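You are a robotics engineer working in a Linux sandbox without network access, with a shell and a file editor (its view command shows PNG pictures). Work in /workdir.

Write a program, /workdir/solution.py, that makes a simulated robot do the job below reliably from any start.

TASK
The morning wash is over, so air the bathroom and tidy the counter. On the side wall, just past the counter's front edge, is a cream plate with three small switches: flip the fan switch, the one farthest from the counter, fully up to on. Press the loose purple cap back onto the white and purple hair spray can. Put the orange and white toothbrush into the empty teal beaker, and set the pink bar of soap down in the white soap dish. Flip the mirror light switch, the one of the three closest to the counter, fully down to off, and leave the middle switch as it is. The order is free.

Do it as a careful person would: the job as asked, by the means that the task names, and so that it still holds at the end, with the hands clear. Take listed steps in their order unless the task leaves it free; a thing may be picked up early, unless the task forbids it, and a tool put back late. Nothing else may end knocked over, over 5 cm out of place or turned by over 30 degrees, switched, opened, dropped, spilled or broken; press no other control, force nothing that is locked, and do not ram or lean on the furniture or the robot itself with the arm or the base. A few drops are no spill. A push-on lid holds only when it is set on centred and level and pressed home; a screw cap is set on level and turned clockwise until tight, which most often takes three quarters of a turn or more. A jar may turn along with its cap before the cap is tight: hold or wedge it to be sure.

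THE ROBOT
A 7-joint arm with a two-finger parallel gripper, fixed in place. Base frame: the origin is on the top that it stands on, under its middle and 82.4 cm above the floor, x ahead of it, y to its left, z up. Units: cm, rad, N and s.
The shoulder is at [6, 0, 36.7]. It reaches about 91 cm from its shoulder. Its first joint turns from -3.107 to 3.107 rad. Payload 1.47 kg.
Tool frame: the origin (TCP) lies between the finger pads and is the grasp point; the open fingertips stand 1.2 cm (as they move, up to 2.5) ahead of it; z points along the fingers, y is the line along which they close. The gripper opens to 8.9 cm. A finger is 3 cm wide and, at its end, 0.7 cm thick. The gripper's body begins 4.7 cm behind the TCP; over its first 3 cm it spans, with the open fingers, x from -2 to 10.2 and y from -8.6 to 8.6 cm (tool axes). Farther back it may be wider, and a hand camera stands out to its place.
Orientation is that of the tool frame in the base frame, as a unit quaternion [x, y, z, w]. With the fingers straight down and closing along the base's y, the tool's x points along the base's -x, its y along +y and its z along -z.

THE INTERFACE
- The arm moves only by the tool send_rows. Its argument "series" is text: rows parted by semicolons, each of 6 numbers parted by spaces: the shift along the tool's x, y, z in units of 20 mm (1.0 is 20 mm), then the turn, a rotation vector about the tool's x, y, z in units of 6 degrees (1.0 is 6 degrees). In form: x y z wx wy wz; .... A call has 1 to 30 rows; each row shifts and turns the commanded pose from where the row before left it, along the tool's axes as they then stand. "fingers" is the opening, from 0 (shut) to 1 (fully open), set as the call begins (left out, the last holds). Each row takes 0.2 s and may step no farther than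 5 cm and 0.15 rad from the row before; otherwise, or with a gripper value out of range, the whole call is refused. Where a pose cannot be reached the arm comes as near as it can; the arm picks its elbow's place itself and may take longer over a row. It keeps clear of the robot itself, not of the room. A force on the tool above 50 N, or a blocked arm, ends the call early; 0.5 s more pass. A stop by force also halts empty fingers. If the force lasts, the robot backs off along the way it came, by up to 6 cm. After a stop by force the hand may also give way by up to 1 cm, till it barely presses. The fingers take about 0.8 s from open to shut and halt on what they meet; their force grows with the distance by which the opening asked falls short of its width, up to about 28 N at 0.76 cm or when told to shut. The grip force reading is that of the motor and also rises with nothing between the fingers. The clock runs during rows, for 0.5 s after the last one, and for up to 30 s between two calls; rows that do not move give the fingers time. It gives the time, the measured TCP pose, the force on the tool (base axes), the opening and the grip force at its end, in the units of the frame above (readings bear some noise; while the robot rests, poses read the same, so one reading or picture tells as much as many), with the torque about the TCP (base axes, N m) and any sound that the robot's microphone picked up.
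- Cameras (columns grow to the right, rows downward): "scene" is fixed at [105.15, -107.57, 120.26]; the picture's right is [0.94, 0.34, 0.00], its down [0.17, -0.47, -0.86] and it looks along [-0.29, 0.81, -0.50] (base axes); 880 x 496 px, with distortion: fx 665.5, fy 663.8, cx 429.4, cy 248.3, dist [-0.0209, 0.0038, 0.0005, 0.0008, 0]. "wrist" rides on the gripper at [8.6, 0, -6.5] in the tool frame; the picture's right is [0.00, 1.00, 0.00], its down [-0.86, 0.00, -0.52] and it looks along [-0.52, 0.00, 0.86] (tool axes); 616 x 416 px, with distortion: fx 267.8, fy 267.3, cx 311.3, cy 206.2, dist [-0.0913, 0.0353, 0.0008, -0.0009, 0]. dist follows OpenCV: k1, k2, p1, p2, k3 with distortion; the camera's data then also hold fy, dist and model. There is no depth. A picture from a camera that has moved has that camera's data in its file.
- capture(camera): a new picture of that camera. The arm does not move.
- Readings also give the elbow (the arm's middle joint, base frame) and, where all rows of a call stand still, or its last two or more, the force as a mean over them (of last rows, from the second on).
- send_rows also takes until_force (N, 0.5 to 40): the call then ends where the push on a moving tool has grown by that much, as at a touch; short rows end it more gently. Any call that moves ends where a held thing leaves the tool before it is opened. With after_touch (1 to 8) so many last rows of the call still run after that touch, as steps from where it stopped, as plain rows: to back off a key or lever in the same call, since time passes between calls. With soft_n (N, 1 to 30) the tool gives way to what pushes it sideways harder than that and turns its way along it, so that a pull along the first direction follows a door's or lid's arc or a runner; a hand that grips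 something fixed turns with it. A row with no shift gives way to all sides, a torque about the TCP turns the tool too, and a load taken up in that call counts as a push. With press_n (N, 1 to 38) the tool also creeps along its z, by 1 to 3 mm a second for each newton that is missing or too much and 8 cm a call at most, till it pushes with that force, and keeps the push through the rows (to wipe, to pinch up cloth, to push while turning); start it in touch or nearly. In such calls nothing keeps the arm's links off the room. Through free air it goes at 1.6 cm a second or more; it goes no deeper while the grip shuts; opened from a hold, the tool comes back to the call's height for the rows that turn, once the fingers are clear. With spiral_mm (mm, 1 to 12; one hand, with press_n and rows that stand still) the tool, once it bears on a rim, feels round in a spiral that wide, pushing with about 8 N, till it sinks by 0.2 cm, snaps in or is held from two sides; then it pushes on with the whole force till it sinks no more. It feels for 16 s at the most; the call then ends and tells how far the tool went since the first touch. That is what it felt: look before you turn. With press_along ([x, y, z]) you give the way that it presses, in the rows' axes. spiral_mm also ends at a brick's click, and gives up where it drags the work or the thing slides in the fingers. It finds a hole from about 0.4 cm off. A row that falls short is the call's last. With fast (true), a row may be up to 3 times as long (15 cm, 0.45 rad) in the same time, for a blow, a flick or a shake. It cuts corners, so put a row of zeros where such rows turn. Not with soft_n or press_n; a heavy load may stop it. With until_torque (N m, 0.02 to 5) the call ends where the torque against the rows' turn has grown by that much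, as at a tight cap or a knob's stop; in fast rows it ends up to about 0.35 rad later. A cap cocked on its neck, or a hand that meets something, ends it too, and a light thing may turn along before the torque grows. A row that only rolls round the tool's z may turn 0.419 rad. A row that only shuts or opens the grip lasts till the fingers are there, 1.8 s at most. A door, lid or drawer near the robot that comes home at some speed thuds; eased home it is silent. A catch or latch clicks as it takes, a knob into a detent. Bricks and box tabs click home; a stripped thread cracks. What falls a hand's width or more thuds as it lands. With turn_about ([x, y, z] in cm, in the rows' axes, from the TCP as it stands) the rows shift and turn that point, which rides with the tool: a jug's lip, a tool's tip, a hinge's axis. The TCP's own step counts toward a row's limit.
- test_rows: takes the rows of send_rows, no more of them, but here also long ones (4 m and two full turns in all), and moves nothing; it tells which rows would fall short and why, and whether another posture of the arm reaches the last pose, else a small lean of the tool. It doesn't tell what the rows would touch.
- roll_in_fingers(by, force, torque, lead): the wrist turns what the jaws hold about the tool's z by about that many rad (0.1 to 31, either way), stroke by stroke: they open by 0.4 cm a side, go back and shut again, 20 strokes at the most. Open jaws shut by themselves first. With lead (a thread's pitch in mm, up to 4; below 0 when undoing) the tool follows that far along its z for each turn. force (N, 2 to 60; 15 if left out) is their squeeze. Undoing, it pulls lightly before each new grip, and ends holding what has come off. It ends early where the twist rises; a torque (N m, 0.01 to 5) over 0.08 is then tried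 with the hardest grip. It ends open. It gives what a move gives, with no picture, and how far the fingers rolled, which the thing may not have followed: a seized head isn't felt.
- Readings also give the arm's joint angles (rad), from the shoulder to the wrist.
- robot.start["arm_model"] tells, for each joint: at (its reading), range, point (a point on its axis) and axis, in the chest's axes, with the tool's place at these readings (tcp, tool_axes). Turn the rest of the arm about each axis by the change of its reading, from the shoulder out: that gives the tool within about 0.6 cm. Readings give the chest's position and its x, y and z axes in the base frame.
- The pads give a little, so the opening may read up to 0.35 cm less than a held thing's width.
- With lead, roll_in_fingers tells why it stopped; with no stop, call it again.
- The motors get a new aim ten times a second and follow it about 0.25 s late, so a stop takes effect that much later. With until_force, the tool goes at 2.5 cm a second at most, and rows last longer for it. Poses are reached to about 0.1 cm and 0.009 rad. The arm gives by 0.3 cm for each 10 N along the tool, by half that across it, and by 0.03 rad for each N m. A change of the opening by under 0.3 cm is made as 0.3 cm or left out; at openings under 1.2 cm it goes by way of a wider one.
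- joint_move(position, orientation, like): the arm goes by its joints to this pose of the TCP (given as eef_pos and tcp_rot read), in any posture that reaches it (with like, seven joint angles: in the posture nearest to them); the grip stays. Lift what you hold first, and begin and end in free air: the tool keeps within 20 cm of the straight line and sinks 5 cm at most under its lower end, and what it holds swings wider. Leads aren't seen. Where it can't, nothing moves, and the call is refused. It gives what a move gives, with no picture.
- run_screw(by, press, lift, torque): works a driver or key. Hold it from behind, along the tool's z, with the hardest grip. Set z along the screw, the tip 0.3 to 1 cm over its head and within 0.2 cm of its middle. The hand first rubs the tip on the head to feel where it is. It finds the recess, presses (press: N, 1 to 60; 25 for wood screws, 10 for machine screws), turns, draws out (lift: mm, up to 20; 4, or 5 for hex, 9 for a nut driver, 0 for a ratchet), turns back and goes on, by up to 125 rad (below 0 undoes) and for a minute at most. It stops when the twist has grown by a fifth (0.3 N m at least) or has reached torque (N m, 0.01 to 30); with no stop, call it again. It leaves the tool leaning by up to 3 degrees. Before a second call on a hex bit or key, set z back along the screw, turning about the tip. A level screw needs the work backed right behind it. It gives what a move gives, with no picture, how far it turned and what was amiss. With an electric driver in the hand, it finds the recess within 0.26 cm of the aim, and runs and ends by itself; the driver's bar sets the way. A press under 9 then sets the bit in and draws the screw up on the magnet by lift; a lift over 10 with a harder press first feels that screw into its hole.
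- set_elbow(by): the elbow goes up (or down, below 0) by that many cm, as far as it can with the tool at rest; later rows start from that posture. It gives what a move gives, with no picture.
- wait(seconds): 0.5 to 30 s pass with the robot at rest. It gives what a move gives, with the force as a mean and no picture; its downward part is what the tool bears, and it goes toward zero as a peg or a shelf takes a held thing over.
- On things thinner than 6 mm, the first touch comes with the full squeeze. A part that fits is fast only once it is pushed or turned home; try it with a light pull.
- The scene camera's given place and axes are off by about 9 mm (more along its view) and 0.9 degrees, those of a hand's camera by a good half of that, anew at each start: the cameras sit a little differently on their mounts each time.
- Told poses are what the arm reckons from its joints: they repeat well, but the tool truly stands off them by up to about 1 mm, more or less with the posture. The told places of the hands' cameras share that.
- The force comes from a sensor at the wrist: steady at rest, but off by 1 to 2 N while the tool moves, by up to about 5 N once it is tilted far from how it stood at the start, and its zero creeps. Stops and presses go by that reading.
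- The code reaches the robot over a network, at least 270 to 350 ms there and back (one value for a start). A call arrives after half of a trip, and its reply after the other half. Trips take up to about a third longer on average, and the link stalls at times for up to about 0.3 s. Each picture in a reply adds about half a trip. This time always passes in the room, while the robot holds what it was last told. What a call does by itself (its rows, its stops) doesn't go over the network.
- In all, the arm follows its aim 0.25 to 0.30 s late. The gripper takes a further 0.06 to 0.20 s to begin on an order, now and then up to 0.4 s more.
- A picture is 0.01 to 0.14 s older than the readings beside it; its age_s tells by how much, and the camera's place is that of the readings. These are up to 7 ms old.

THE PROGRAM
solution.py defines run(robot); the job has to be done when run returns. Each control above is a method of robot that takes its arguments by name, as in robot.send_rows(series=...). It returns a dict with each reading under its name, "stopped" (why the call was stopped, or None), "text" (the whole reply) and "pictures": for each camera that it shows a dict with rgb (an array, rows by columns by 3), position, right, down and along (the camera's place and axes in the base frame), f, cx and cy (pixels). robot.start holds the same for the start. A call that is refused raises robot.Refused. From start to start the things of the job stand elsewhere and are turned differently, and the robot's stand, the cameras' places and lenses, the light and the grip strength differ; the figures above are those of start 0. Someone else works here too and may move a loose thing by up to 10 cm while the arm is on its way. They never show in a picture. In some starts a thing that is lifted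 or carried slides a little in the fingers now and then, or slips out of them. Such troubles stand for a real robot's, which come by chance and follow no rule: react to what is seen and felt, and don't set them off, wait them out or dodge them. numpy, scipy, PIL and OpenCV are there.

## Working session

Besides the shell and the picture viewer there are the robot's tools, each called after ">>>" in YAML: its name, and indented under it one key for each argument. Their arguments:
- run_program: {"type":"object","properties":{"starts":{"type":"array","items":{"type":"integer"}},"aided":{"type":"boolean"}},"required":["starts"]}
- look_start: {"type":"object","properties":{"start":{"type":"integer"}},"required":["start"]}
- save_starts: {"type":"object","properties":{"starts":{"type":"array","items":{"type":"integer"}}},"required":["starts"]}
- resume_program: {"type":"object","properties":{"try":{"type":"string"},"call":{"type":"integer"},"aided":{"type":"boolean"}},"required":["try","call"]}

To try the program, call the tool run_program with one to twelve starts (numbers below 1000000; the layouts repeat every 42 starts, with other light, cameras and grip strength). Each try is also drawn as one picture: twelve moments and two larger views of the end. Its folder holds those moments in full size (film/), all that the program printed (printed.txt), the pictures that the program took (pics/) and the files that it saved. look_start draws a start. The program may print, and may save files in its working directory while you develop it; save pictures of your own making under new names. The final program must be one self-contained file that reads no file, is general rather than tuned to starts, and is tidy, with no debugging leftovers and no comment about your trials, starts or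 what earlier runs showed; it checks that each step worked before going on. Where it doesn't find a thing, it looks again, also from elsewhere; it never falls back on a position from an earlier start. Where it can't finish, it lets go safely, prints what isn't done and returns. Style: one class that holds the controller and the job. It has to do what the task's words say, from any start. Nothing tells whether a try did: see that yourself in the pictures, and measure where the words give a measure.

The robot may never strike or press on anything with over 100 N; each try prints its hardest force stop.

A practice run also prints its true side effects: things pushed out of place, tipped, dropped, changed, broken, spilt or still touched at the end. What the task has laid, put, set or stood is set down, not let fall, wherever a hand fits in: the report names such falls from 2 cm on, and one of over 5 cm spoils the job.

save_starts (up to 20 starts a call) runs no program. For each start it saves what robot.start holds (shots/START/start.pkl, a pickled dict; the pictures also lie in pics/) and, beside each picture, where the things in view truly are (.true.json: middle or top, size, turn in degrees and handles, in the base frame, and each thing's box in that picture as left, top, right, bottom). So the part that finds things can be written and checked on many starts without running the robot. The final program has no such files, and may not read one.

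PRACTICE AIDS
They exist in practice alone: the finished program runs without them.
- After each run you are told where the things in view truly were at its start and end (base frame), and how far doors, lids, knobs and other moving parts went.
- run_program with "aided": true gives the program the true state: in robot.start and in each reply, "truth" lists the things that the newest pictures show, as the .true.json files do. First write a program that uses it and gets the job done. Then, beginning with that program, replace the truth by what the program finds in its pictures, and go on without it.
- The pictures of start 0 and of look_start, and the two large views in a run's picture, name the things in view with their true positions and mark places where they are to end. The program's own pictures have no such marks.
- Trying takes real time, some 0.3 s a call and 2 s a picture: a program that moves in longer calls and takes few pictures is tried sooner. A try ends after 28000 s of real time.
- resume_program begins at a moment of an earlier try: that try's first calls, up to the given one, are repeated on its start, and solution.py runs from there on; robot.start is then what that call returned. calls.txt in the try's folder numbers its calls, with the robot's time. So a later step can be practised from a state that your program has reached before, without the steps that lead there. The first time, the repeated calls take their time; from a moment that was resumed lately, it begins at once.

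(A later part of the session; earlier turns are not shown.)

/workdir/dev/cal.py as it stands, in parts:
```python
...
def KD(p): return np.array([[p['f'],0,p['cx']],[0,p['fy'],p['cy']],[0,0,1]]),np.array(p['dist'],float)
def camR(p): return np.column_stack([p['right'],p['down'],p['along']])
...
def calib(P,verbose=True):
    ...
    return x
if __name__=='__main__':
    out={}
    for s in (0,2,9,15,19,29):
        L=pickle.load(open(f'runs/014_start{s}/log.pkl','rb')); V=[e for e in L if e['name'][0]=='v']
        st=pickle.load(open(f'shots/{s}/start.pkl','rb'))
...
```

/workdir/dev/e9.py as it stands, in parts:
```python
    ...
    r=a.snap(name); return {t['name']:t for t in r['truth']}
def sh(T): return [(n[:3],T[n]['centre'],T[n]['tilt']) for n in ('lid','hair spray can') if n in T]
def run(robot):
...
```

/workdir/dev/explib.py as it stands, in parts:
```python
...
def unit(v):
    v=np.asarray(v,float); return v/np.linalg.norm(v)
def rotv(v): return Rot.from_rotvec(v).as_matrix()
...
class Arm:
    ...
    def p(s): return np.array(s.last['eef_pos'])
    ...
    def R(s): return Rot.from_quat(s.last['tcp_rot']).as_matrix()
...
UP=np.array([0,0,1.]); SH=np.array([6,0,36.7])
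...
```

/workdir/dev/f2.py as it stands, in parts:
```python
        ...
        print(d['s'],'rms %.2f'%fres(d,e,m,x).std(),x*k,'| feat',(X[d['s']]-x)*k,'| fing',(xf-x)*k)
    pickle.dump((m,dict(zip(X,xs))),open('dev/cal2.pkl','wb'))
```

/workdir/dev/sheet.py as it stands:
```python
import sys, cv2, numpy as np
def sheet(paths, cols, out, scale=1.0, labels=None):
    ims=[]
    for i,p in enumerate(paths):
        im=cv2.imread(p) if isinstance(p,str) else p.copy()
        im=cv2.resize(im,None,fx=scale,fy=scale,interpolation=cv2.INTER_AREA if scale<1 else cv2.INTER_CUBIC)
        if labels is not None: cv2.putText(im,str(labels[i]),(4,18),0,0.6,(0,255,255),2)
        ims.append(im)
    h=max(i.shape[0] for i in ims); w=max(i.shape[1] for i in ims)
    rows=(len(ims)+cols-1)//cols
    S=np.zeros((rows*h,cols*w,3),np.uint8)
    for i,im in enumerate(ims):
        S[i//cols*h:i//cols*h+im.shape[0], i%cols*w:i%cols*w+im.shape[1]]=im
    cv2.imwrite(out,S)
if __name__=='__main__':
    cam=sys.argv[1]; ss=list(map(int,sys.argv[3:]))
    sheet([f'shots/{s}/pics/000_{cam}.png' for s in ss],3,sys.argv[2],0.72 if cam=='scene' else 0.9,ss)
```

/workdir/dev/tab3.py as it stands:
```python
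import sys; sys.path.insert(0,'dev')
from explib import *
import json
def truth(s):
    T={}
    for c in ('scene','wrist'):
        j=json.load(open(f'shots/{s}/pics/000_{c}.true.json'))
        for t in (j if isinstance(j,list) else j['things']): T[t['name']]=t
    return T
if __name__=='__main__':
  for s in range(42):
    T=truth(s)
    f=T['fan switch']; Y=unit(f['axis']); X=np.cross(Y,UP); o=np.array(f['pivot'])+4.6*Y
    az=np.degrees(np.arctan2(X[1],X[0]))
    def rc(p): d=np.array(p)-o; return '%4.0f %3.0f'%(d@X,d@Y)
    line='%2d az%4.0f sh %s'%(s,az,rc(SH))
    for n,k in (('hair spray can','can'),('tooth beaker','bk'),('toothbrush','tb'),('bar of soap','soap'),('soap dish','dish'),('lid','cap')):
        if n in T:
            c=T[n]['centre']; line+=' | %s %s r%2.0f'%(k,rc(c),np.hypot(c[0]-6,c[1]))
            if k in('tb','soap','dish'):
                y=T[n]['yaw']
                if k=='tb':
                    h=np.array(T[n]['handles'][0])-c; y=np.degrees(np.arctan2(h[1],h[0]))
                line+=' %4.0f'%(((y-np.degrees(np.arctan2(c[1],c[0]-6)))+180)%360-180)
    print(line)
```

View /workdir/view/a.png

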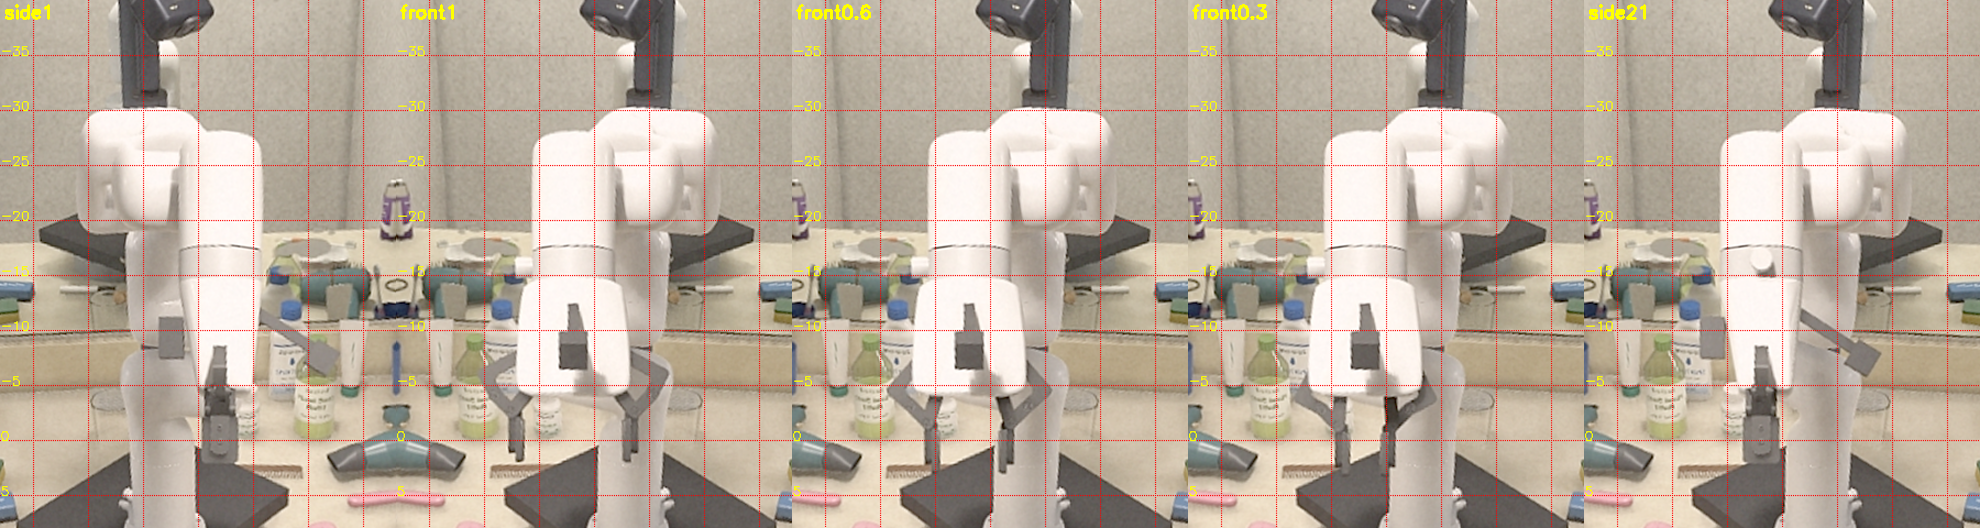

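```bash
cd /workdir
cat > dev/v2.py <<'E'
import sys; sys.path.insert(0,'dev')
from cal import *
from sheet import *
from tab3 import truth
def project(p,P):
    K,D=KD(p); return cv2.projectPoints((np.asarray(P,float).reshape(-1,3)-p['position'])@camR(p),np.zeros(3),np.zeros(3),K,D)[0][:,0]
out=[]
for s in range(42):
    st=pickle.load(open(f'shots/{s}/start.pkl','rb')); p=st['pictures']['scene']; T=truth(s)
    f=T['fan switch']; Y=unit(f['axis']); X=np.cross(Y,UP); o=(np.array(f['pivot'])+4.6*Y)*[1,1,0]
    j=json.load(open(f'shots/{s}/pics/000_scene.true.json')) if 0 else None
    y,x=np.meshgrid(np.arange(62,10,-.2),np.arange(5,-45,-.2))
    P=o+x[...,None]*X+y[...,None]*Y+2*UP
    uv=project(p,P).reshape(x.shape+(2,)).astype(np.float32)
    im=cv2.remap(cv2.cvtColor(p['rgb'],cv2.COLOR_RGB2BGR),uv[...,0],uv[...,1],cv2.INTER_CUBIC)
    cv2.drawMarker(im,(int((62-40)*5),int((5+14.6)*5)),(0,255,255),0,8,1)
    out.append(im)
sheet(out,7,'view/a.png',1.0,list(range(42)))
E
python3 dev/v2.py
```

```text
(no output)
```

View /workdir/view/a.png

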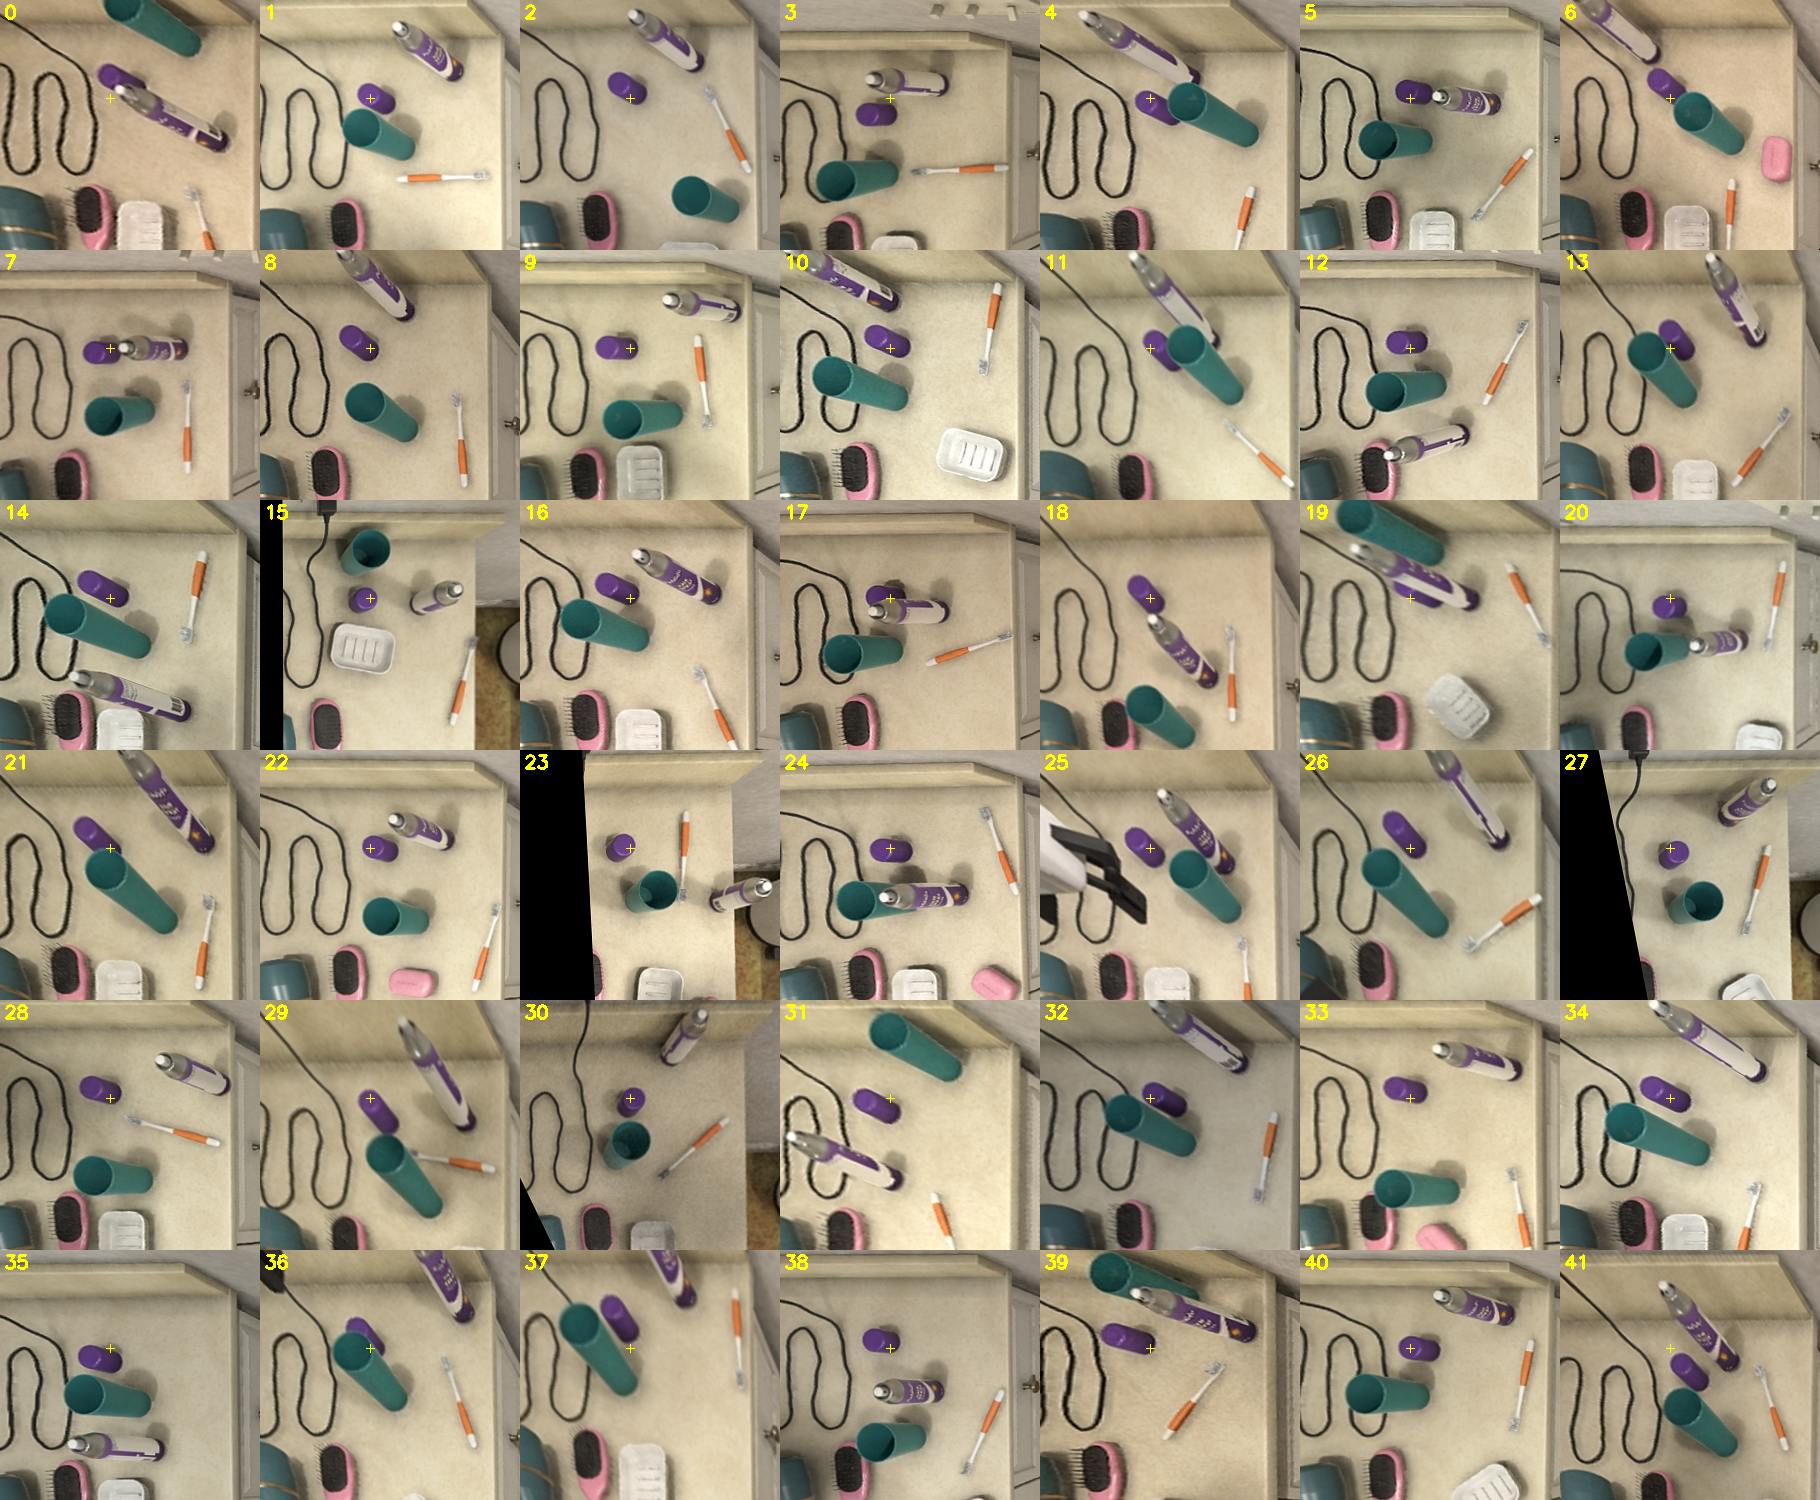

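```bash
cd /workdir && cat > dev/v3.py <<'E'
import sys; sys.path.insert(0,'dev')
from cal import *
from sheet import *
m,XS=pickle.load(open('dev/cal2.pkl','rb'))
def project(p,P,x):
    K,D=KD(p); R=camR(p); C=p['position']+R@x[:3]; R=R@rotv(x[3:])
    Q=(np.asarray(P,float).reshape(-1,3)-C)@R
    uv=cv2.projectPoints(Q,np.zeros(3),np.zeros(3),K,D)[0][:,0]; uv[(Q[:,2]<1)|(np.hypot(Q[:,0],Q[:,1])>1.7*Q[:,2])]=-9
    return uv
def plane(e,x,o,A,B,ar,br,k=8):
    a,b=np.meshgrid(np.arange(*ar,1/k),np.arange(*br,1/k))
    uv=project(e['pic'],o+a[...,None]*A+b[...,None]*B,x).reshape(a.shape+(2,)).astype(np.float32)
    im=cv2.remap(cv2.cvtColor(e['pic']['rgb'],cv2.COLOR_RGB2BGR),uv[...,0],uv[...,1],cv2.INTER_CUBIC); im=(255*(im/255.)**.8).astype(np.uint8)
    for v in range(-100,100,5):
        if ar[0]<=v<ar[1]: im[::3,int((v-ar[0])*k)]=(0,0,255); cv2.putText(im,str(v),(int((v-ar[0])*k),10),0,.35,(0,255,255))
        if br[0]<=v<br[1]: im[int((v-br[0])*k),::3]=(0,0,255); cv2.putText(im,str(v),(0,int((v-br[0])*k)),0,.35,(0,255,255))
    return im
def load(s):
    L=pickle.load(open(f'runs/014_start{s}/log.pkl','rb')); V=[e for e in L if e['name'][0]=='v']; T={t['name']:t for t in L[-1]['truth']}
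    f=T['fan switch']; Y=unit(f['axis']); X=np.cross(Y,UP); o=(np.array(f['pivot'])+4.6*Y)*[1,1,0]
    return V,T,X,Y,o
if __name__=='__main__':
    out=[]
    V,T,X,Y,o=load(29); x=XS[29]
    out.append(plane(V[1],x,o,Y,X,(5,65),(-40,10)))
    out.append(plane(V[1],x,o+UP*10,Y,X,(5,65),(-40,10)))
    out.append(plane(V[5],x,o+UP*10,Y,X,(5,65),(-40,10)))
    for s,i in ((29,4),(0,4),(15,4)):
        V,T,X,Y,o=load(s); x=XS[s]
        out.append(plane(V[i],x,UP*10,np.array([0,1,0]),np.array([1,0,0]),(-30,30),(-25,25)))
    sheet(out,3,'view/a.png',1.25)
E
python3 dev/v3.py
```

```text
(no output)
```

View /workdir/view/a.png

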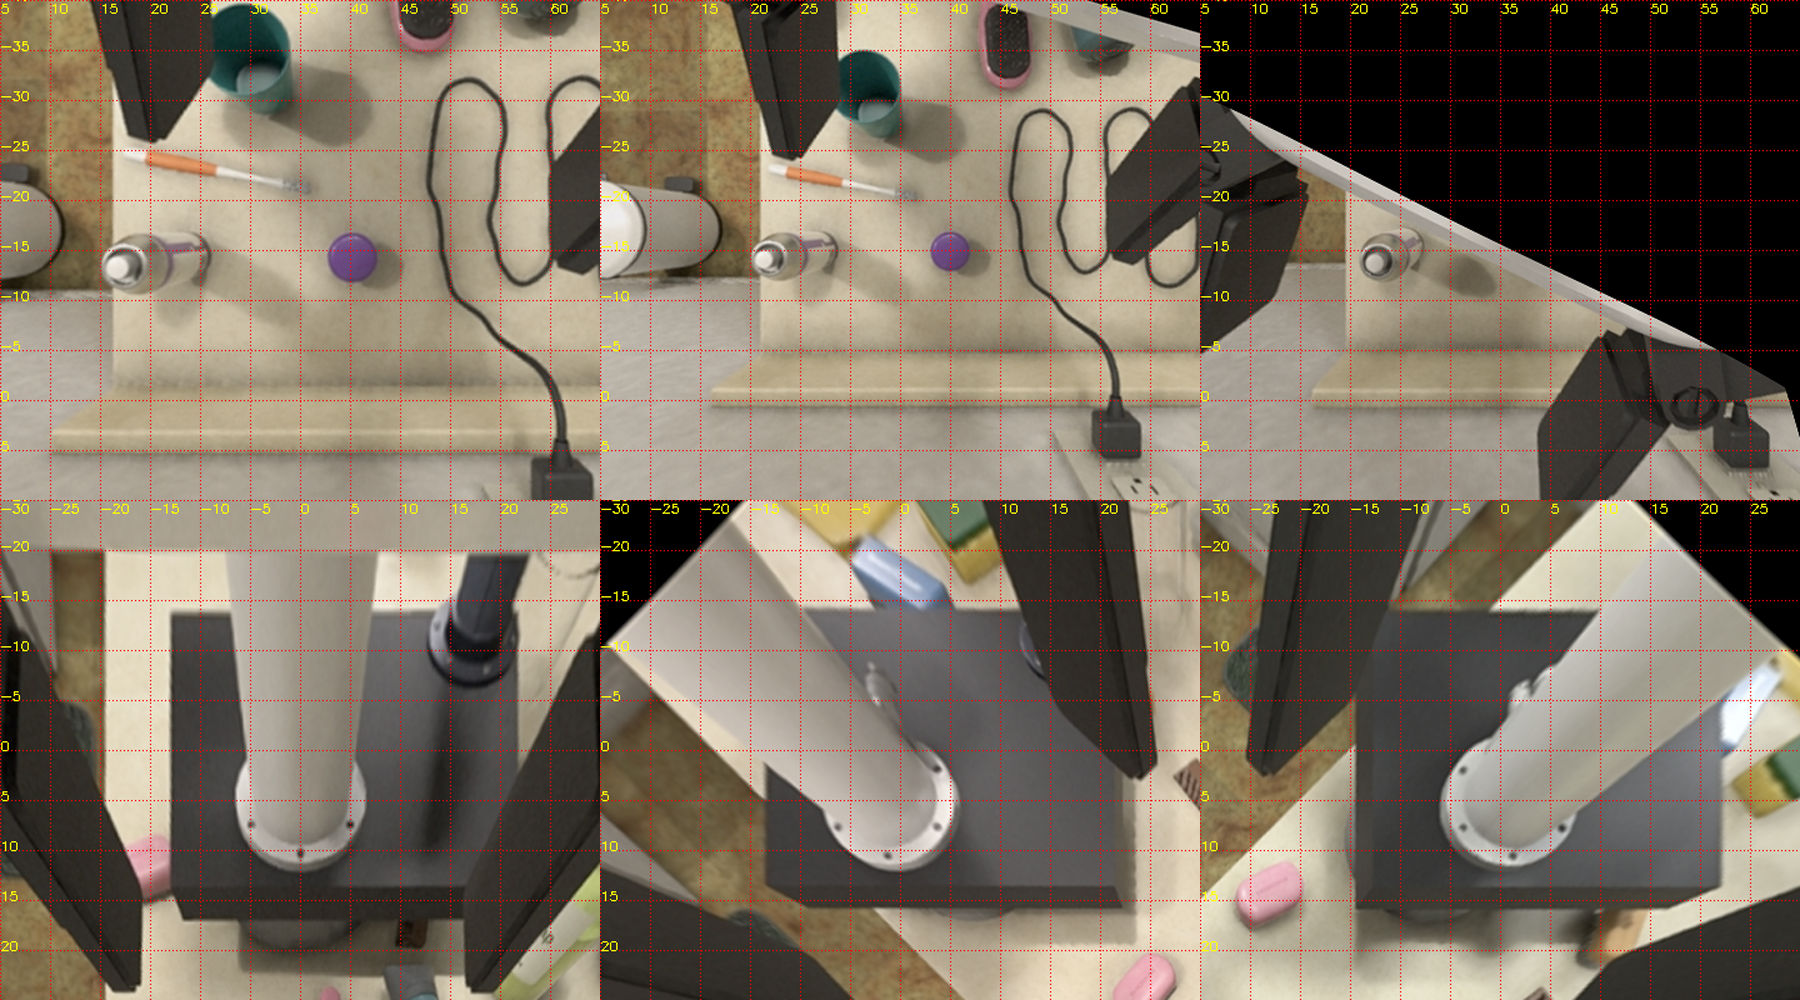

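```bash
cd /workdir
cat > dev/v4.py <<'E'
import sys; sys.path.insert(0,'dev')
from v3 import *
D={}
for s in XS:
    V,T,X,Y,o=load(s)
    for e in V:
        for t in e['truth']:
            c=np.array(t['centre'])-o; D.setdefault(t['name'],{})[s]=(round(c@X),round(c@Y),t.get('size'),t.get('foot_top_z'))
for n,d in D.items():
    if n in('hair spray can','toothbrush','tooth beaker','bar of soap','soap dish'): continue
    print(n,set((v[0],v[1]) for v in d.values()),list(d.values())[0][2:])
out=[]
L=pickle.load(open('runs/005_start1/log.pkl','rb')); E={e['name']:e for e in L}
def T_(e): return {t['name']:t for t in e['truth']}
def plane2(e,x,o,A,B,ar,br,k):
    a,b=np.meshgrid(np.arange(*ar,1/k),np.arange(*br,1/k))
    uv=project(e['pic'],o+a[...,None]*A+b[...,None]*B,x).reshape(a.shape+(2,)).astype(np.float32)
    im=cv2.remap(cv2.cvtColor(e['pic']['rgb'],cv2.COLOR_RGB2BGR),uv[...,0],uv[...,1],cv2.INTER_CUBIC); im=(255*(im/255.)**.8).astype(np.uint8)
    for v in range(-20,20,1):
        if ar[0]<=v<ar[1]: im[::6,int((v-ar[0])*k)]=(0,0,255); cv2.putText(im,str(v),(int((v-ar[0])*k),10),0,.35,(0,255,255))
        if br[0]<=v<br[1]: im[int((v-br[0])*k),::6]=(0,0,255); cv2.putText(im,str(v),(0,int((v-br[0])*k)),0,.35,(0,255,255))
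    return im
x=calib([e['pic'] for e in L if 'pic' in e and e['name']!='sc'])
for n,name,z in (('tb','toothbrush',.6),('beaker','toothbrush',.6),('dish','soap dish',2.4),('dish','soap dish',.9),('soap','bar of soap',1.5)):
    t=T_(E[n])[name]; a=np.radians(t['yaw']); A=np.array([np.cos(a),np.sin(a),0]); c=np.array(t['centre']); c[2]=z
    out.append(plane2(E[n],x,c,A,np.cross(A,UP),(-11,11),(-6,6),28))
t=T_(E['can2'])['hair spray can']; c=np.array(t['centre'])*[1,1,0]; d=unit((c-E['can2']['pic']['position'])*[1,1,0])
out.append(plane2(E['can2'],x,c,UP,np.cross(d,UP),(-3,19),(-6,6),28))
sheet(out,3,'view/a.png',1.0)
E
python3 dev/v4.py
```

```text
fan switch {(-1, -5)} (None, None)
mirror light switch {(-1, 5)} (None, None)
hairbrush {(-46, 47)} ([23.4, 6.8, 4.0], [-0.2, 4.2])
hair dryer {(-47, 64)} ([8.0, 21.0, 17.0], [-3.7, 8.9])
dryer nozzle {(-56, 56)} ([5.4, 6.6, 5.5], [-0.6, 6.2])
refill cap {(-60, 70), (-60, 71)} ([3.4, 3.3, 2.0], [17.9, 19.9])
lid {(-15, 40)} ([4.8, 4.8, 4.3], [0.0, 4.3])
hair dryer switch {(-46, 67)} (None, None)
ceiling light switch {(-1, 0)} (None, None)
hair dryer cord {(-22, 60)} (None, None)
soap refill bottle {(-60, 70)} ([7.6, 7.5, 19.6], [0.0, 19.6])
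hair dryer plug {(-3, 52)} ([3.0, 2.3, 4.2], [18.5, 20.8])
toothbrush charger plug {(-3, 72)} ([3.0, 2.3, 4.2], [18.5, 20.8])
toothbrush head {(-21, 81)} ([1.3, 1.8, 7.6], [16.6, 24.2])
toothbrush button {(-21, 80)} (None, None)
toothbrush charger cord {(-9, 75)} (None, None)
4378 864 rms 0.42 t [ 0.1  -0.29  0.69] r [-0.71 -0.45  0.07] sd [0.6  0.19 0.08 0.05 0.05 0.05]
```

View /workdir/view/a.png

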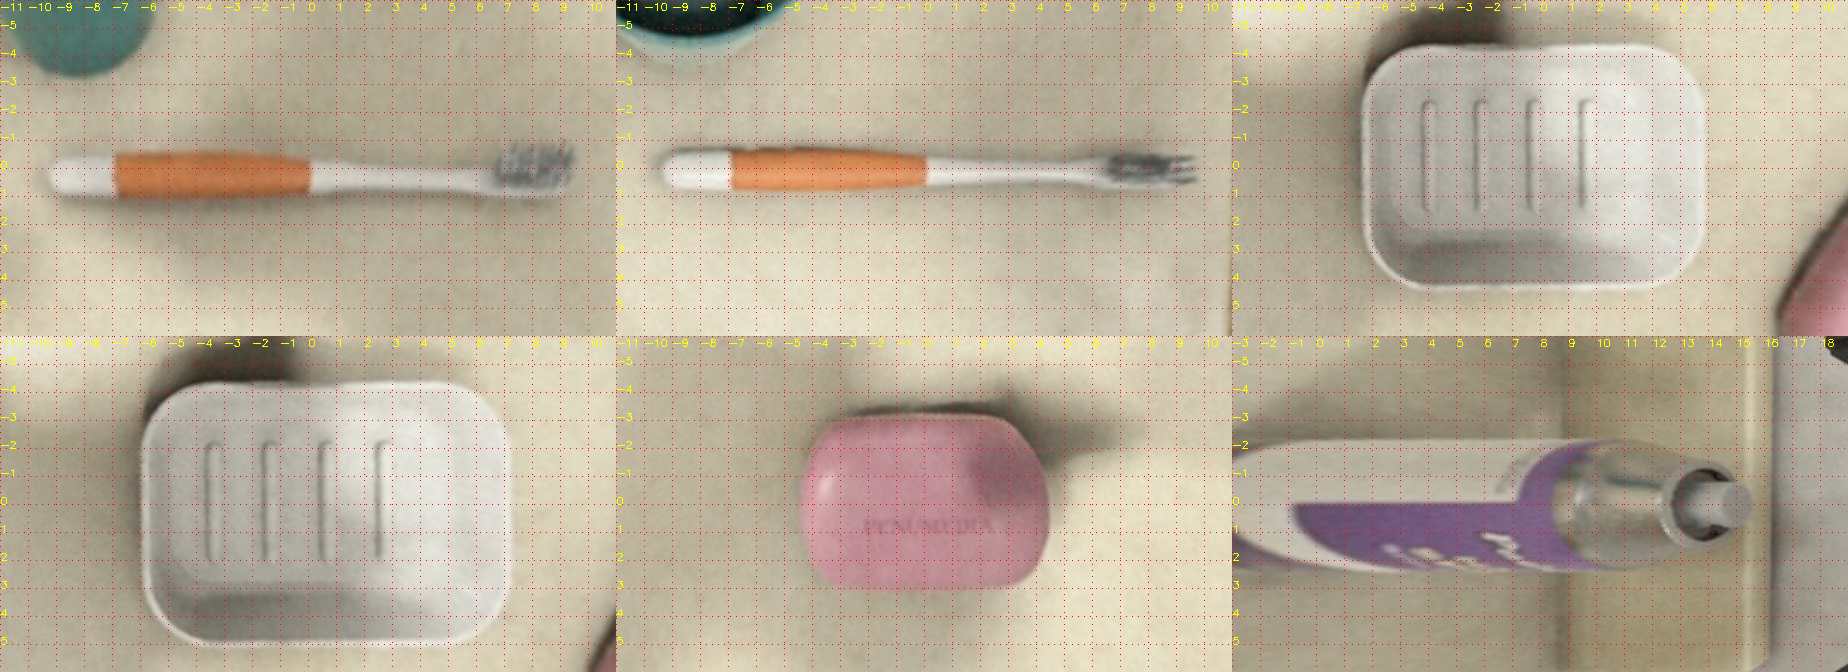

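```bash
cd /workdir
cat > dev/pl.py <<'E'
import sys; sys.path.insert(0,'dev')
import numpy as np, time, itertools
from scipy.spatial.transform import Rotation
from tab3 import truth
np.set_printoptions(precision=2,suppress=True,linewidth=170)
UP=np.array([0,0,1.]); SHOULDER=np.array([6,0,36.7])
UPPER_ARM=np.array([5.25,0,29.3]); FOREARM=np.array([-7.75,0,34.25]); HAND=np.array([-7.6,0,24.68])
LIMITS=np.array([[-3.05,3.05],[-2.02,2.05],[-3.05,3.05],[-.05,3.15],[-3.05,3.05],[-1.65,3.10],[-3.05,3.05]])
def unit(v): v=np.asarray(v,float); return v/np.linalg.norm(v,axis=-1,keepdims=True)
def wrap(a): return (a+np.pi)%(2*np.pi)-np.pi
def spin(axis,a):
    a=np.asarray(a,float); i,j=(axis+1)%3,(axis+2)%3
    R=np.zeros(a.shape+(3,3)); R[...,axis,axis]=1; R[...,i,i]=R[...,j,j]=np.cos(a); R[...,j,i]=np.sin(a); R[...,i,j]=-np.sin(a); return R
def pointing(yaw,tilt):
    """fingers down, camera toward yaw, fingers swung toward the camera side by tilt"""
    return spin(2,yaw)@spin(1,-np.asarray(tilt))@np.diag([1.,-1,-1])
def postures(p,R,n=41):
    q7=np.linspace(-2.9,2.9,n)
    R6=R[:,None]@spin(2,-q7-np.pi); d=p[:,None]-R6@HAND-SHOULDER
    c=((d*d).sum(-1)-UPPER_ARM@UPPER_ARM-FOREARM@FOREARM)/(2*np.linalg.norm(UPPER_ARM)*np.linalg.norm(FOREARM))
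    q4=0.3998+np.arccos(np.clip(c,-1,1))
    d4=spin(1,-q4)@UPPER_ARM+FOREARM; d6=np.einsum('...ji,...j->...i',R6,d)
    s5=-d6[...,1]/d4[...,0]; ok=(abs(c)<=1)&(abs(s5)<=1); a5=np.arcsin(np.clip(s5,-1,1))
    Q=[];E=[]
    for q5 in (a5,wrap(np.pi-a5)):
        q6=wrap(np.arctan2(d4[...,0]*np.cos(q5),d4[...,2])-np.arctan2(d6[...,0],d6[...,2]))
        R3=R6@spin(1,-q6)@spin(2,-q5)@spin(1,-q4)
        for s in (1,-1):
            Q.append(np.stack([np.arctan2(s*R3[...,1,2],s*R3[...,0,2]),s*np.arccos(np.clip(R3[...,2,2],-1,1)),np.arctan2(s*R3[...,2,1],-s*R3[...,2,0]),q4,q5,q6,q7+0*q4],-1))
            E.append(np.stack([SHOULDER+R3@UPPER_ARM,SHOULDER+d],-2))
    Q=np.concatenate(Q,1); E=np.concatenate(E,1); ok=np.tile(ok,4)
    margin=np.minimum(Q-LIMITS[:,0],LIMITS[:,1]-Q).min(-1)
    az=np.arctan2(p[:,1],p[:,0]-6)[:,None]
    cost=0.5*wrap(Q[...,0]-az)**2+0.5*Q[...,2]**2+0.2*Q[...,4]**2+0.05*Q[...,6]**2+4*np.clip(0.4-margin,0,1)+5*np.clip(0.85-Q[...,3],0,1)
    cost[~ok|(margin<0.05)]=np.inf
    k=cost.argmin(1); i=np.arange(len(p))
    return Q[i,k],cost[i,k],E[i,k]
def reach(gap): return np.sqrt(5.5**2-(gap/2-.87)**2)-2.96
def hand_balls(gap):
    t=reach(gap); B=[]
    for s in (1,-1):
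        B+=[(x,s*(gap/2+.35),t-.35,.35) for x in (-1.15,0,1.15)]
        B+=[(x,s*(gap/2+.6),t-z,.65) for x in (-.9,.9) for z in (1.7,3,4.3)]
    for s in (1,-1):
        B+=[(0,s*(gap/2+y),t-z,1.3) for y,z in ((1.1,5.2),(2.1,6.6),(3.1,8))]
    for z,w in ((-5.2,1.8),(-8,2.3),(-11,2.9),(-14,3.2)):
        B+=[(x,y,z,.5) for x in (-w,w) for y in (-4.6,-2.3,0,2.3,4.6)]+[(0,y,z,.5) for y in (-4.7,4.7)]
    B+=[(-4.8,y,z,1) for y in (-1.2,1.2) for z in (-8.7,-11)]+[(9.2,0,-7.5,1.9),(6.3,0,-9.7,1.2),(0,-4.6,-16.5,1.2)]+[(0,0,z,4) for z in (-17,-21,-25)]
    return np.array(B)
def box(P,lo,hi):
    d=np.maximum(np.asarray(lo)-P,P-np.asarray(hi)); return np.linalg.norm(np.maximum(d,0),axis=-1)+np.minimum(d.max(-1),0)
def post(P,c,r,h):
    a=np.hypot(P[...,0]-c[0],P[...,1]-c[1])-r; b=P[...,2]-h
    return np.hypot(np.maximum(a,0),np.maximum(b,0))+np.minimum(np.maximum(a,b),0)
class W:
    def __init__(s,st):
        T=truth(st); f=T['fan switch']; Y=unit(f['axis']); X=np.cross(Y,UP); s.o=(np.array(f['pivot'])+4.6*Y)*[1,1,0]; s.A=np.column_stack([X,Y,UP])
        s.t={}
        for n,k in (('hair spray can','can'),('tooth beaker','beaker'),('toothbrush','brush'),('bar of soap','soap'),('soap dish','dish')):
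            c=np.array(T[n]['centre']); y=np.radians(T[n]['yaw'])
            s.t[k]=np.array([c[0],c[1],y])
            if k=='brush': assert (np.array(T[n]['handles'][0])-c)[:2]@[np.cos(y),np.sin(y)]<0
        s.t['cap']=np.r_[(s.o-14.6*X+40*Y)[:2],0]
    def dist(s,P,skip=()):
        Q=(P-s.o)@s.A
        D=[0.6-Q[...,0],box(Q,(-1.3,16.2,-9),(9,99,10)),box(Q,(-5.5,50,-9),(9,99,22)),box(Q,(-59,43,-9),(-33,99,4.2)),box(Q,(-62,52,-9),(-36,99,9)),box(Q,(-99,64,-9),(9,99,24)),
           box(P,(-14,-14,-9),(14,22,10)),post(P,SHOULDER,6.5,42)]
        for k,v in s.t.items():
            if k in skip: continue
            if k in('can','beaker','cap'):
                D.append(post(P,v,*{'can':(2.4,16.6),'beaker':(3.7,10),'cap':(2.4,4.3)}[k]))
            else:
                h=np.array({'soap':(4.35,2.85,3),'dish':(6.25,4.5,2.4),'brush':(9.5,.75,1.7)}[k]); D.append(box((P-[v[0],v[1],0])@spin(2,v[2]),-h,h))
        return np.min(D,0)
    def rate(s,p,R,gap,skip=(),lift=14):
        B=hand_balls(gap); P=p[:,None]+B[:,:3]@R.transpose(0,2,1)
        cl=(s.dist(P,skip)-B[:,3]).min(1); cl=np.minimum(cl,(P[:,18:,2]-B[18:,3]).min(1)-1)
        q,c,E=postures(p,R); q2,c2,_=postures(p+lift*UP,R)
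        arm=E[:,1:]+np.linspace(0,1,5)[:,None]*(E[:,:1]-E[:,1:])
        cl=np.minimum(cl,np.minimum(s.dist(arm),arm[...,2]).min(1)-5.5)
        return cl,np.maximum(c,c2)+2*np.clip(abs(q-q2).max(1)-1,0,9),q
def grid(*a): return [v.ravel() for v in np.meshgrid(*a,indexing='ij')]
def total(cl,c): return np.where(cl>0.2,c+3*np.clip(2.5-cl,0,9)**2/2,np.inf)
if __name__=='__main__':
  for st in range(42):
    w=W(st); t0=time.time()
    tilt,yaw=grid(np.radians(np.arange(-20,66,5)),np.radians(np.arange(0,360,10))); R=pointing(yaw,tilt)
    h=4.3
    a=w.rate(np.tile(np.r_[w.t['cap'][:2],h],(len(R),1)),R,6.6,('cap',),18)
    b=w.rate(np.tile(np.r_[w.t['can'][:2],h+12.3],(len(R),1)),R,6.0,('cap','can'),6)
    A=total(*a[:2]).reshape(-1,36); Bc=total(*b[:2]).reshape(-1,36); k=np.argmin(A.min(1)+Bc.min(1)); i=k*36+A[k].argmin(); j=k*36+Bc[k].argmin()
    az=lambda n:np.arctan2(w.t[n][1],w.t[n][0]-6)
    line='%2d cap tilt %3.0f | yaw %4.0f cl %.1f c %.1f q4 %.2f| yaw %4.0f cl %.1f c %.1f q4 %.2f'%(st,np.degrees(tilt[i]),np.degrees(wrap(yaw[i]-az('cap'))),a[0][i],a[1][i],a[2][i,3],np.degrees(wrap(yaw[j]-az('can'))),b[0][j],b[1][j],b[2][j,3])
    tilt,flip=grid(np.radians(np.arange(-25,46,5)),[0,np.pi]); r=[]
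    for n,z in (('soap',0),('dish',.9)):
        R=pointing(w.t[n][2]+flip,tilt); p=np.c_[np.tile(w.t[n][:2],(len(R),1)),z+.6+reach(6)*np.cos(tilt)+1.5*abs(np.sin(tilt))]
        r.append(w.rate(p,R,7.4,('soap',n),10))
    a,b=r; A=total(*a[:2]).reshape(-1,2)+tilt.reshape(-1,2)**2; Bc=total(*b[:2]).reshape(-1,2); k=np.argmin(A.min(1)+Bc.min(1)); i=k*2+A[k].argmin(); j=k*2+Bc[k].argmin()
    line+=' || soap tilt %3.0f cl %.1f c %.1f | cl %.1f c %.1f'%(np.degrees(tilt[i]),a[0][i],a[1][i],b[0][j],b[1][j])
    print(line,'%.1f'%(time.time()-t0))
E
python3 dev/pl.py
```

```text
 0 cap tilt  20 | yaw    6 cl 5.0 c 0.0 q4 0.96| yaw   -1 cl 15.0 c 0.0 q4 1.79 || soap tilt -20 cl 2.1 c 0.8 | cl 2.0 c 0.0 0.4
 1 cap tilt -20 | yaw -126 cl 0.3 c 0.2 q4 0.85| yaw    5 cl -12.2 c inf q4 0.40 || soap tilt -20 cl 3.9 c 0.2 | cl 4.9 c 0.1 0.3
 2 cap tilt  35 | yaw    4 cl 4.6 c 0.0 q4 1.43| yaw    3 cl 4.0 c 0.0 q4 1.18 || soap tilt -15 cl 2.8 c 0.8 | cl 3.8 c 0.3 0.3
 3 cap tilt  20 | yaw   25 cl 1.5 c 0.0 q4 1.32| yaw   34 cl 2.4 c 0.0 q4 0.94 || soap tilt  40 cl 0.9 c 1.0 | cl 2.1 c 0.5 0.3
 4 cap tilt  55 | yaw   -7 cl 2.6 c 0.0 q4 1.71| yaw   -3 cl 5.4 c 0.0 q4 1.62 || soap tilt -25 cl 0.8 c 1.1 | cl 2.1 c 0.3 0.3
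 5 cap tilt  -5 | yaw   19 cl 2.6 c 0.0 q4 1.10| yaw   -9 cl 5.8 c 0.0 q4 1.27 || soap tilt -25 cl 3.2 c 0.9 | cl 2.1 c 0.0 0.3
 6 cap tilt  25 | yaw  -26 cl 2.4 c 0.1 q4 1.90| yaw   41 cl 2.6 c 0.1 q4 1.47 || soap tilt -25 cl 2.2 c 0.5 | cl 2.0 c 0.0 0.4
 7 cap tilt  20 | yaw  -14 cl 2.7 c 0.0 q4 0.94| yaw    6 cl 6.5 c 0.0 q4 1.10 || soap tilt -20 cl 3.5 c 0.0 | cl 2.4 c 0.7 0.3
 8 cap tilt  35 | yaw    3 cl 2.7 c 0.0 q4 1.92| yaw   -0 cl 2.4 c 0.0 q4 1.71 || soap tilt -20 cl 2.0 c 1.2 | cl 4.9 c 0.9 0.3
 9 cap tilt  35 | yaw   -7 cl 2.3 c 0.0 q4 1.69| yaw   -0 cl 2.6 c 0.0 q4 1.38 || soap tilt  30 cl 2.0 c 1.3 | cl 2.3 c 0.0 0.3
10 cap tilt  50 | yaw   88 cl 2.1 c 0.5 q4 1.29| yaw   -2 cl 3.4 c 0.0 q4 1.89 || soap tilt -25 cl -2.5 c 8.2 | cl 4.1 c 0.2 0.3
11 cap tilt  40 | yaw  -44 cl 2.3 c 0.3 q4 1.05| yaw    2 cl 7.5 c 0.0 q4 1.32 || soap tilt -25 cl -2.0 c 1.4 | cl 2.0 c 0.5 0.3
12 cap tilt  10 | yaw   -6 cl 1.0 c 0.1 q4 0.83| yaw    1 cl 6.9 c 0.0 q4 2.08 || soap tilt -25 cl 2.8 c 1.8 | cl 4.1 c 0.1 0.3
13 cap tilt   5 | yaw   15 cl 1.5 c 0.0 q4 0.92| yaw    7 cl 2.5 c 0.8 q4 0.80 || soap tilt -15 cl 4.1 c 0.2 | cl 2.1 c 0.0 0.3
14 cap tilt  15 | yaw  -24 cl 1.2 c 1.1 q4 0.64| yaw    6 cl 10.6 c 0.0 q4 2.26 || soap tilt -25 cl -0.1 c 1.3 | cl 2.0 c 0.5 0.3
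15 cap tilt  30 | yaw    2 cl 2.5 c 0.0 q4 1.82| yaw    3 cl 9.5 c 0.0 q4 1.92 || soap tilt -25 cl 3.2 c 0.1 | cl 2.3 c 0.1 0.3
16 cap tilt  -5 | yaw   19 cl 2.6 c 0.0 q4 1.10| yaw  -17 cl 4.4 c 0.0 q4 1.08 || soap tilt -20 cl 2.3 c 0.2 | cl 2.1 c 0.1 0.3
17 cap tilt  10 | yaw  -46 cl 1.5 c 1.4 q4 0.59| yaw    1 cl 7.4 c 0.0 q4 1.24 || soap tilt  10 cl 0.7 c 1.9 | cl 4.2 c 2.0 0.4
18 cap tilt  25 | yaw    4 cl 4.2 c 0.0 q4 1.29| yaw    3 cl 8.5 c 0.0 q4 2.16 || soap tilt -25 cl 3.2 c 0.8 | cl 3.5 c 0.3 0.4
19 cap tilt  15 | yaw  -46 cl 1.2 c 0.2 q4 0.82| yaw   -0 cl 7.1 c 0.0 q4 1.22 || soap tilt -10 cl 2.6 c 0.5 | cl 4.9 c 0.0 0.3
20 cap tilt  -5 | yaw   14 cl 2.2 c 0.0 q4 1.02| yaw   25 cl 6.8 c 0.0 q4 1.60 || soap tilt -10 cl 1.3 c 1.3 | cl 4.9 c 0.0 0.3
21 cap tilt  30 | yaw    4 cl 4.6 c 0.0 q4 1.37| yaw   -2 cl 7.7 c 0.0 q4 1.38 || soap tilt -10 cl 2.9 c 0.9 | cl 2.1 c 0.0 0.3
22 cap tilt  25 | yaw   -4 cl 3.0 c 0.0 q4 1.11| yaw   -5 cl 5.6 c 0.0 q4 1.10 || soap tilt -25 cl 2.5 c 0.2 | cl -2.9 c 1.7 0.3
23 cap tilt   0 | yaw  -16 cl 2.6 c 0.0 q4 1.20| yaw  -16 cl 10.4 c 0.0 q4 1.87 || soap tilt -20 cl 2.7 c 0.2 | cl 4.7 c 0.0 0.3
24 cap tilt  -5 | yaw   24 cl 2.6 c 0.0 q4 1.03| yaw  -26 cl 5.5 c 0.0 q4 1.72 || soap tilt -10 cl 4.0 c 0.1 | cl 2.1 c 0.0 0.3
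25 cap tilt  20 | yaw   -6 cl 4.2 c 0.0 q4 1.18| yaw   -5 cl 6.2 c 0.0 q4 1.40 || soap tilt -20 cl 4.0 c 0.4 | cl 2.1 c 0.0 0.3
26 cap tilt   5 | yaw   -7 cl 3.6 c 0.0 q4 1.93| yaw   -0 cl 3.6 c 0.0 q4 1.81 || soap tilt -25 cl -3.5 c inf | cl 1.3 c 1.0 0.3
27 cap tilt -10 | yaw  -37 cl 2.4 c 0.0 q4 1.11| yaw -137 cl 2.4 c 0.3 q4 1.00 || soap tilt -20 cl 2.7 c 0.6 | cl 4.9 c 0.1 0.3
28 cap tilt   5 | yaw    9 cl 3.8 c 0.0 q4 1.40| yaw    7 cl 3.1 c 0.0 q4 1.23 || soap tilt -15 cl 4.1 c 0.3 | cl 2.1 c 1.2 0.3
29 cap tilt   0 | yaw   -8 cl 2.7 c 0.0 q4 1.92| yaw    9 cl 4.2 c 0.0 q4 1.81 || soap tilt -15 cl 2.7 c 1.0 | cl 5.0 c 0.1 0.3
30 cap tilt  50 | yaw   83 cl 2.0 c 0.5 q4 1.20| yaw    1 cl 2.5 c 0.0 q4 1.71 || soap tilt -15 cl 3.6 c 0.5 | cl 2.1 c 0.2 0.3
31 cap tilt  15 | yaw   -6 cl 2.8 c 0.0 q4 1.04| yaw   -7 cl 10.8 c 0.0 q4 1.93 || soap tilt -25 cl 3.2 c 0.4 | cl 1.9 c 1.5 0.4
32 cap tilt -10 | yaw   14 cl 2.0 c 1.2 q4 0.75| yaw  156 cl 2.0 c 0.8 q4 0.85 || soap tilt  45 cl 1.4 c 1.3 | cl 4.2 c 1.0 0.4
33 cap tilt  30 | yaw   -4 cl 4.8 c 0.0 q4 1.21| yaw    0 cl 4.6 c 0.0 q4 1.03 || soap tilt -15 cl 3.0 c 0.3 | cl 5.0 c 0.4 0.4
34 cap tilt -20 | yaw  156 cl 0.8 c 0.3 q4 0.88| yaw  -42 cl -8.4 c inf q4 0.40 || soap tilt -20 cl 1.8 c 0.2 | cl 2.0 c 0.0 0.4
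35 cap tilt  -5 | yaw   19 cl 2.6 c 0.0 q4 1.10| yaw   27 cl 7.0 c 0.0 q4 2.12 || soap tilt  15 cl 2.9 c 1.9 | cl 2.1 c 0.4 0.4
36 cap tilt  60 | yaw  -66 cl 0.6 c 1.4 q4 0.68| yaw   -3 cl 5.5 c 0.0 q4 1.33 || soap tilt -25 cl 3.2 c 0.5 | cl 3.9 c 0.1 0.4
37 cap tilt -20 | yaw  -54 cl -2.5 c inf q4 0.40| yaw  -45 cl -8.8 c inf q4 0.40 || soap tilt -20 cl 3.4 c 0.2 | cl 2.0 c 0.0 0.4
38 cap tilt  15 | yaw   -6 cl 2.5 c 0.0 q4 1.04| yaw    1 cl 6.5 c 0.0 q4 1.77 || soap tilt -25 cl 3.2 c 0.2 | cl 4.1 c 0.1 0.4
39 cap tilt  10 | yaw    6 cl 4.2 c 0.0 q4 1.53| yaw   -7 cl 3.8 c 0.0 q4 1.19 || soap tilt -15 cl 1.3 c 1.2 | cl 2.8 c 0.3 0.3
40 cap tilt -20 | yaw  -54 cl -2.5 c inf q4 0.40| yaw  -43 cl -10.0 c inf q4 0.40 || soap tilt -25 cl -2.0 c 0.4 | cl 4.1 c 0.1 0.3
41 cap tilt -20 | yaw  105 cl 2.9 c 0.2 q4 0.85| yaw -129 cl 6.0 c 0.2 q4 0.93 || soap tilt  45 cl 0.3 c 4.3 | cl 4.2 c 0.8 0.3
```

```bash
cd /workdir && cat > dev/v5.py <<'E'
import sys; sys.path.insert(0,'dev')
from sheet import *
from tab3 import *
out=[];S=(10,26,11,40,22,14,17,41,4,3)
for s in S:
    j=json.load(open(f'shots/{s}/pics/000_scene.true.json')); j=j if isinstance(j,list) else j['things']
    t=[t for t in j if t['name']=='bar of soap'][0]; T=truth(s); print(s,t['centre'],t['yaw'],T['soap dish']['centre'],T['soap dish']['yaw'])
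    b=[v for k,v in t.items() if 'box' in k][0]; c=((b[0]+b[2])//2,(b[1]+b[3])//2)
    im=cv2.imread(f'shots/{s}/pics/000_scene.png'); out.append(cv2.getRectSubPix(im,(190,150),(float(c[0]),float(c[1]-20))))
sheet(out,5,'view/a.png',2,S)
E
python3 dev/v5.py
```

```text
10 [19.7, -2.9, 1.5] 104.0 [39.5, 20.4, 1.2] -60.0
26 [16.9, -12.0, 1.5] 113.0 [22.3, 6.3, 1.2] -107.0
11 [16.1, 19.4, 1.5] -37.0 [29.1, 24.9, 1.2] -58.0
40 [13.9, 24.2, 1.5] -5.0 [40.5, 32.2, 1.2] 170.0
22 [36.2, 38.2, 1.5] -52.0 [13.6, 25.2, 1.2] -36.0
14 [14.1, 23.0, 1.5] 24.0 [32.5, 38.2, 1.2] 45.0
17 [22.9, -8.6, 1.5] -95.0 [27.0, 11.1, 1.2] -146.0
41 [20.4, 17.3, 1.5] 75.0 [35.4, 24.0, 1.2] 6.0
4 [22.7, 7.4, 1.5] 86.0 [34.7, -5.4, 1.2] 85.0
3 [19.6, 21.0, 1.5] -55.0 [29.0, 34.6, 1.2] 45.0
```

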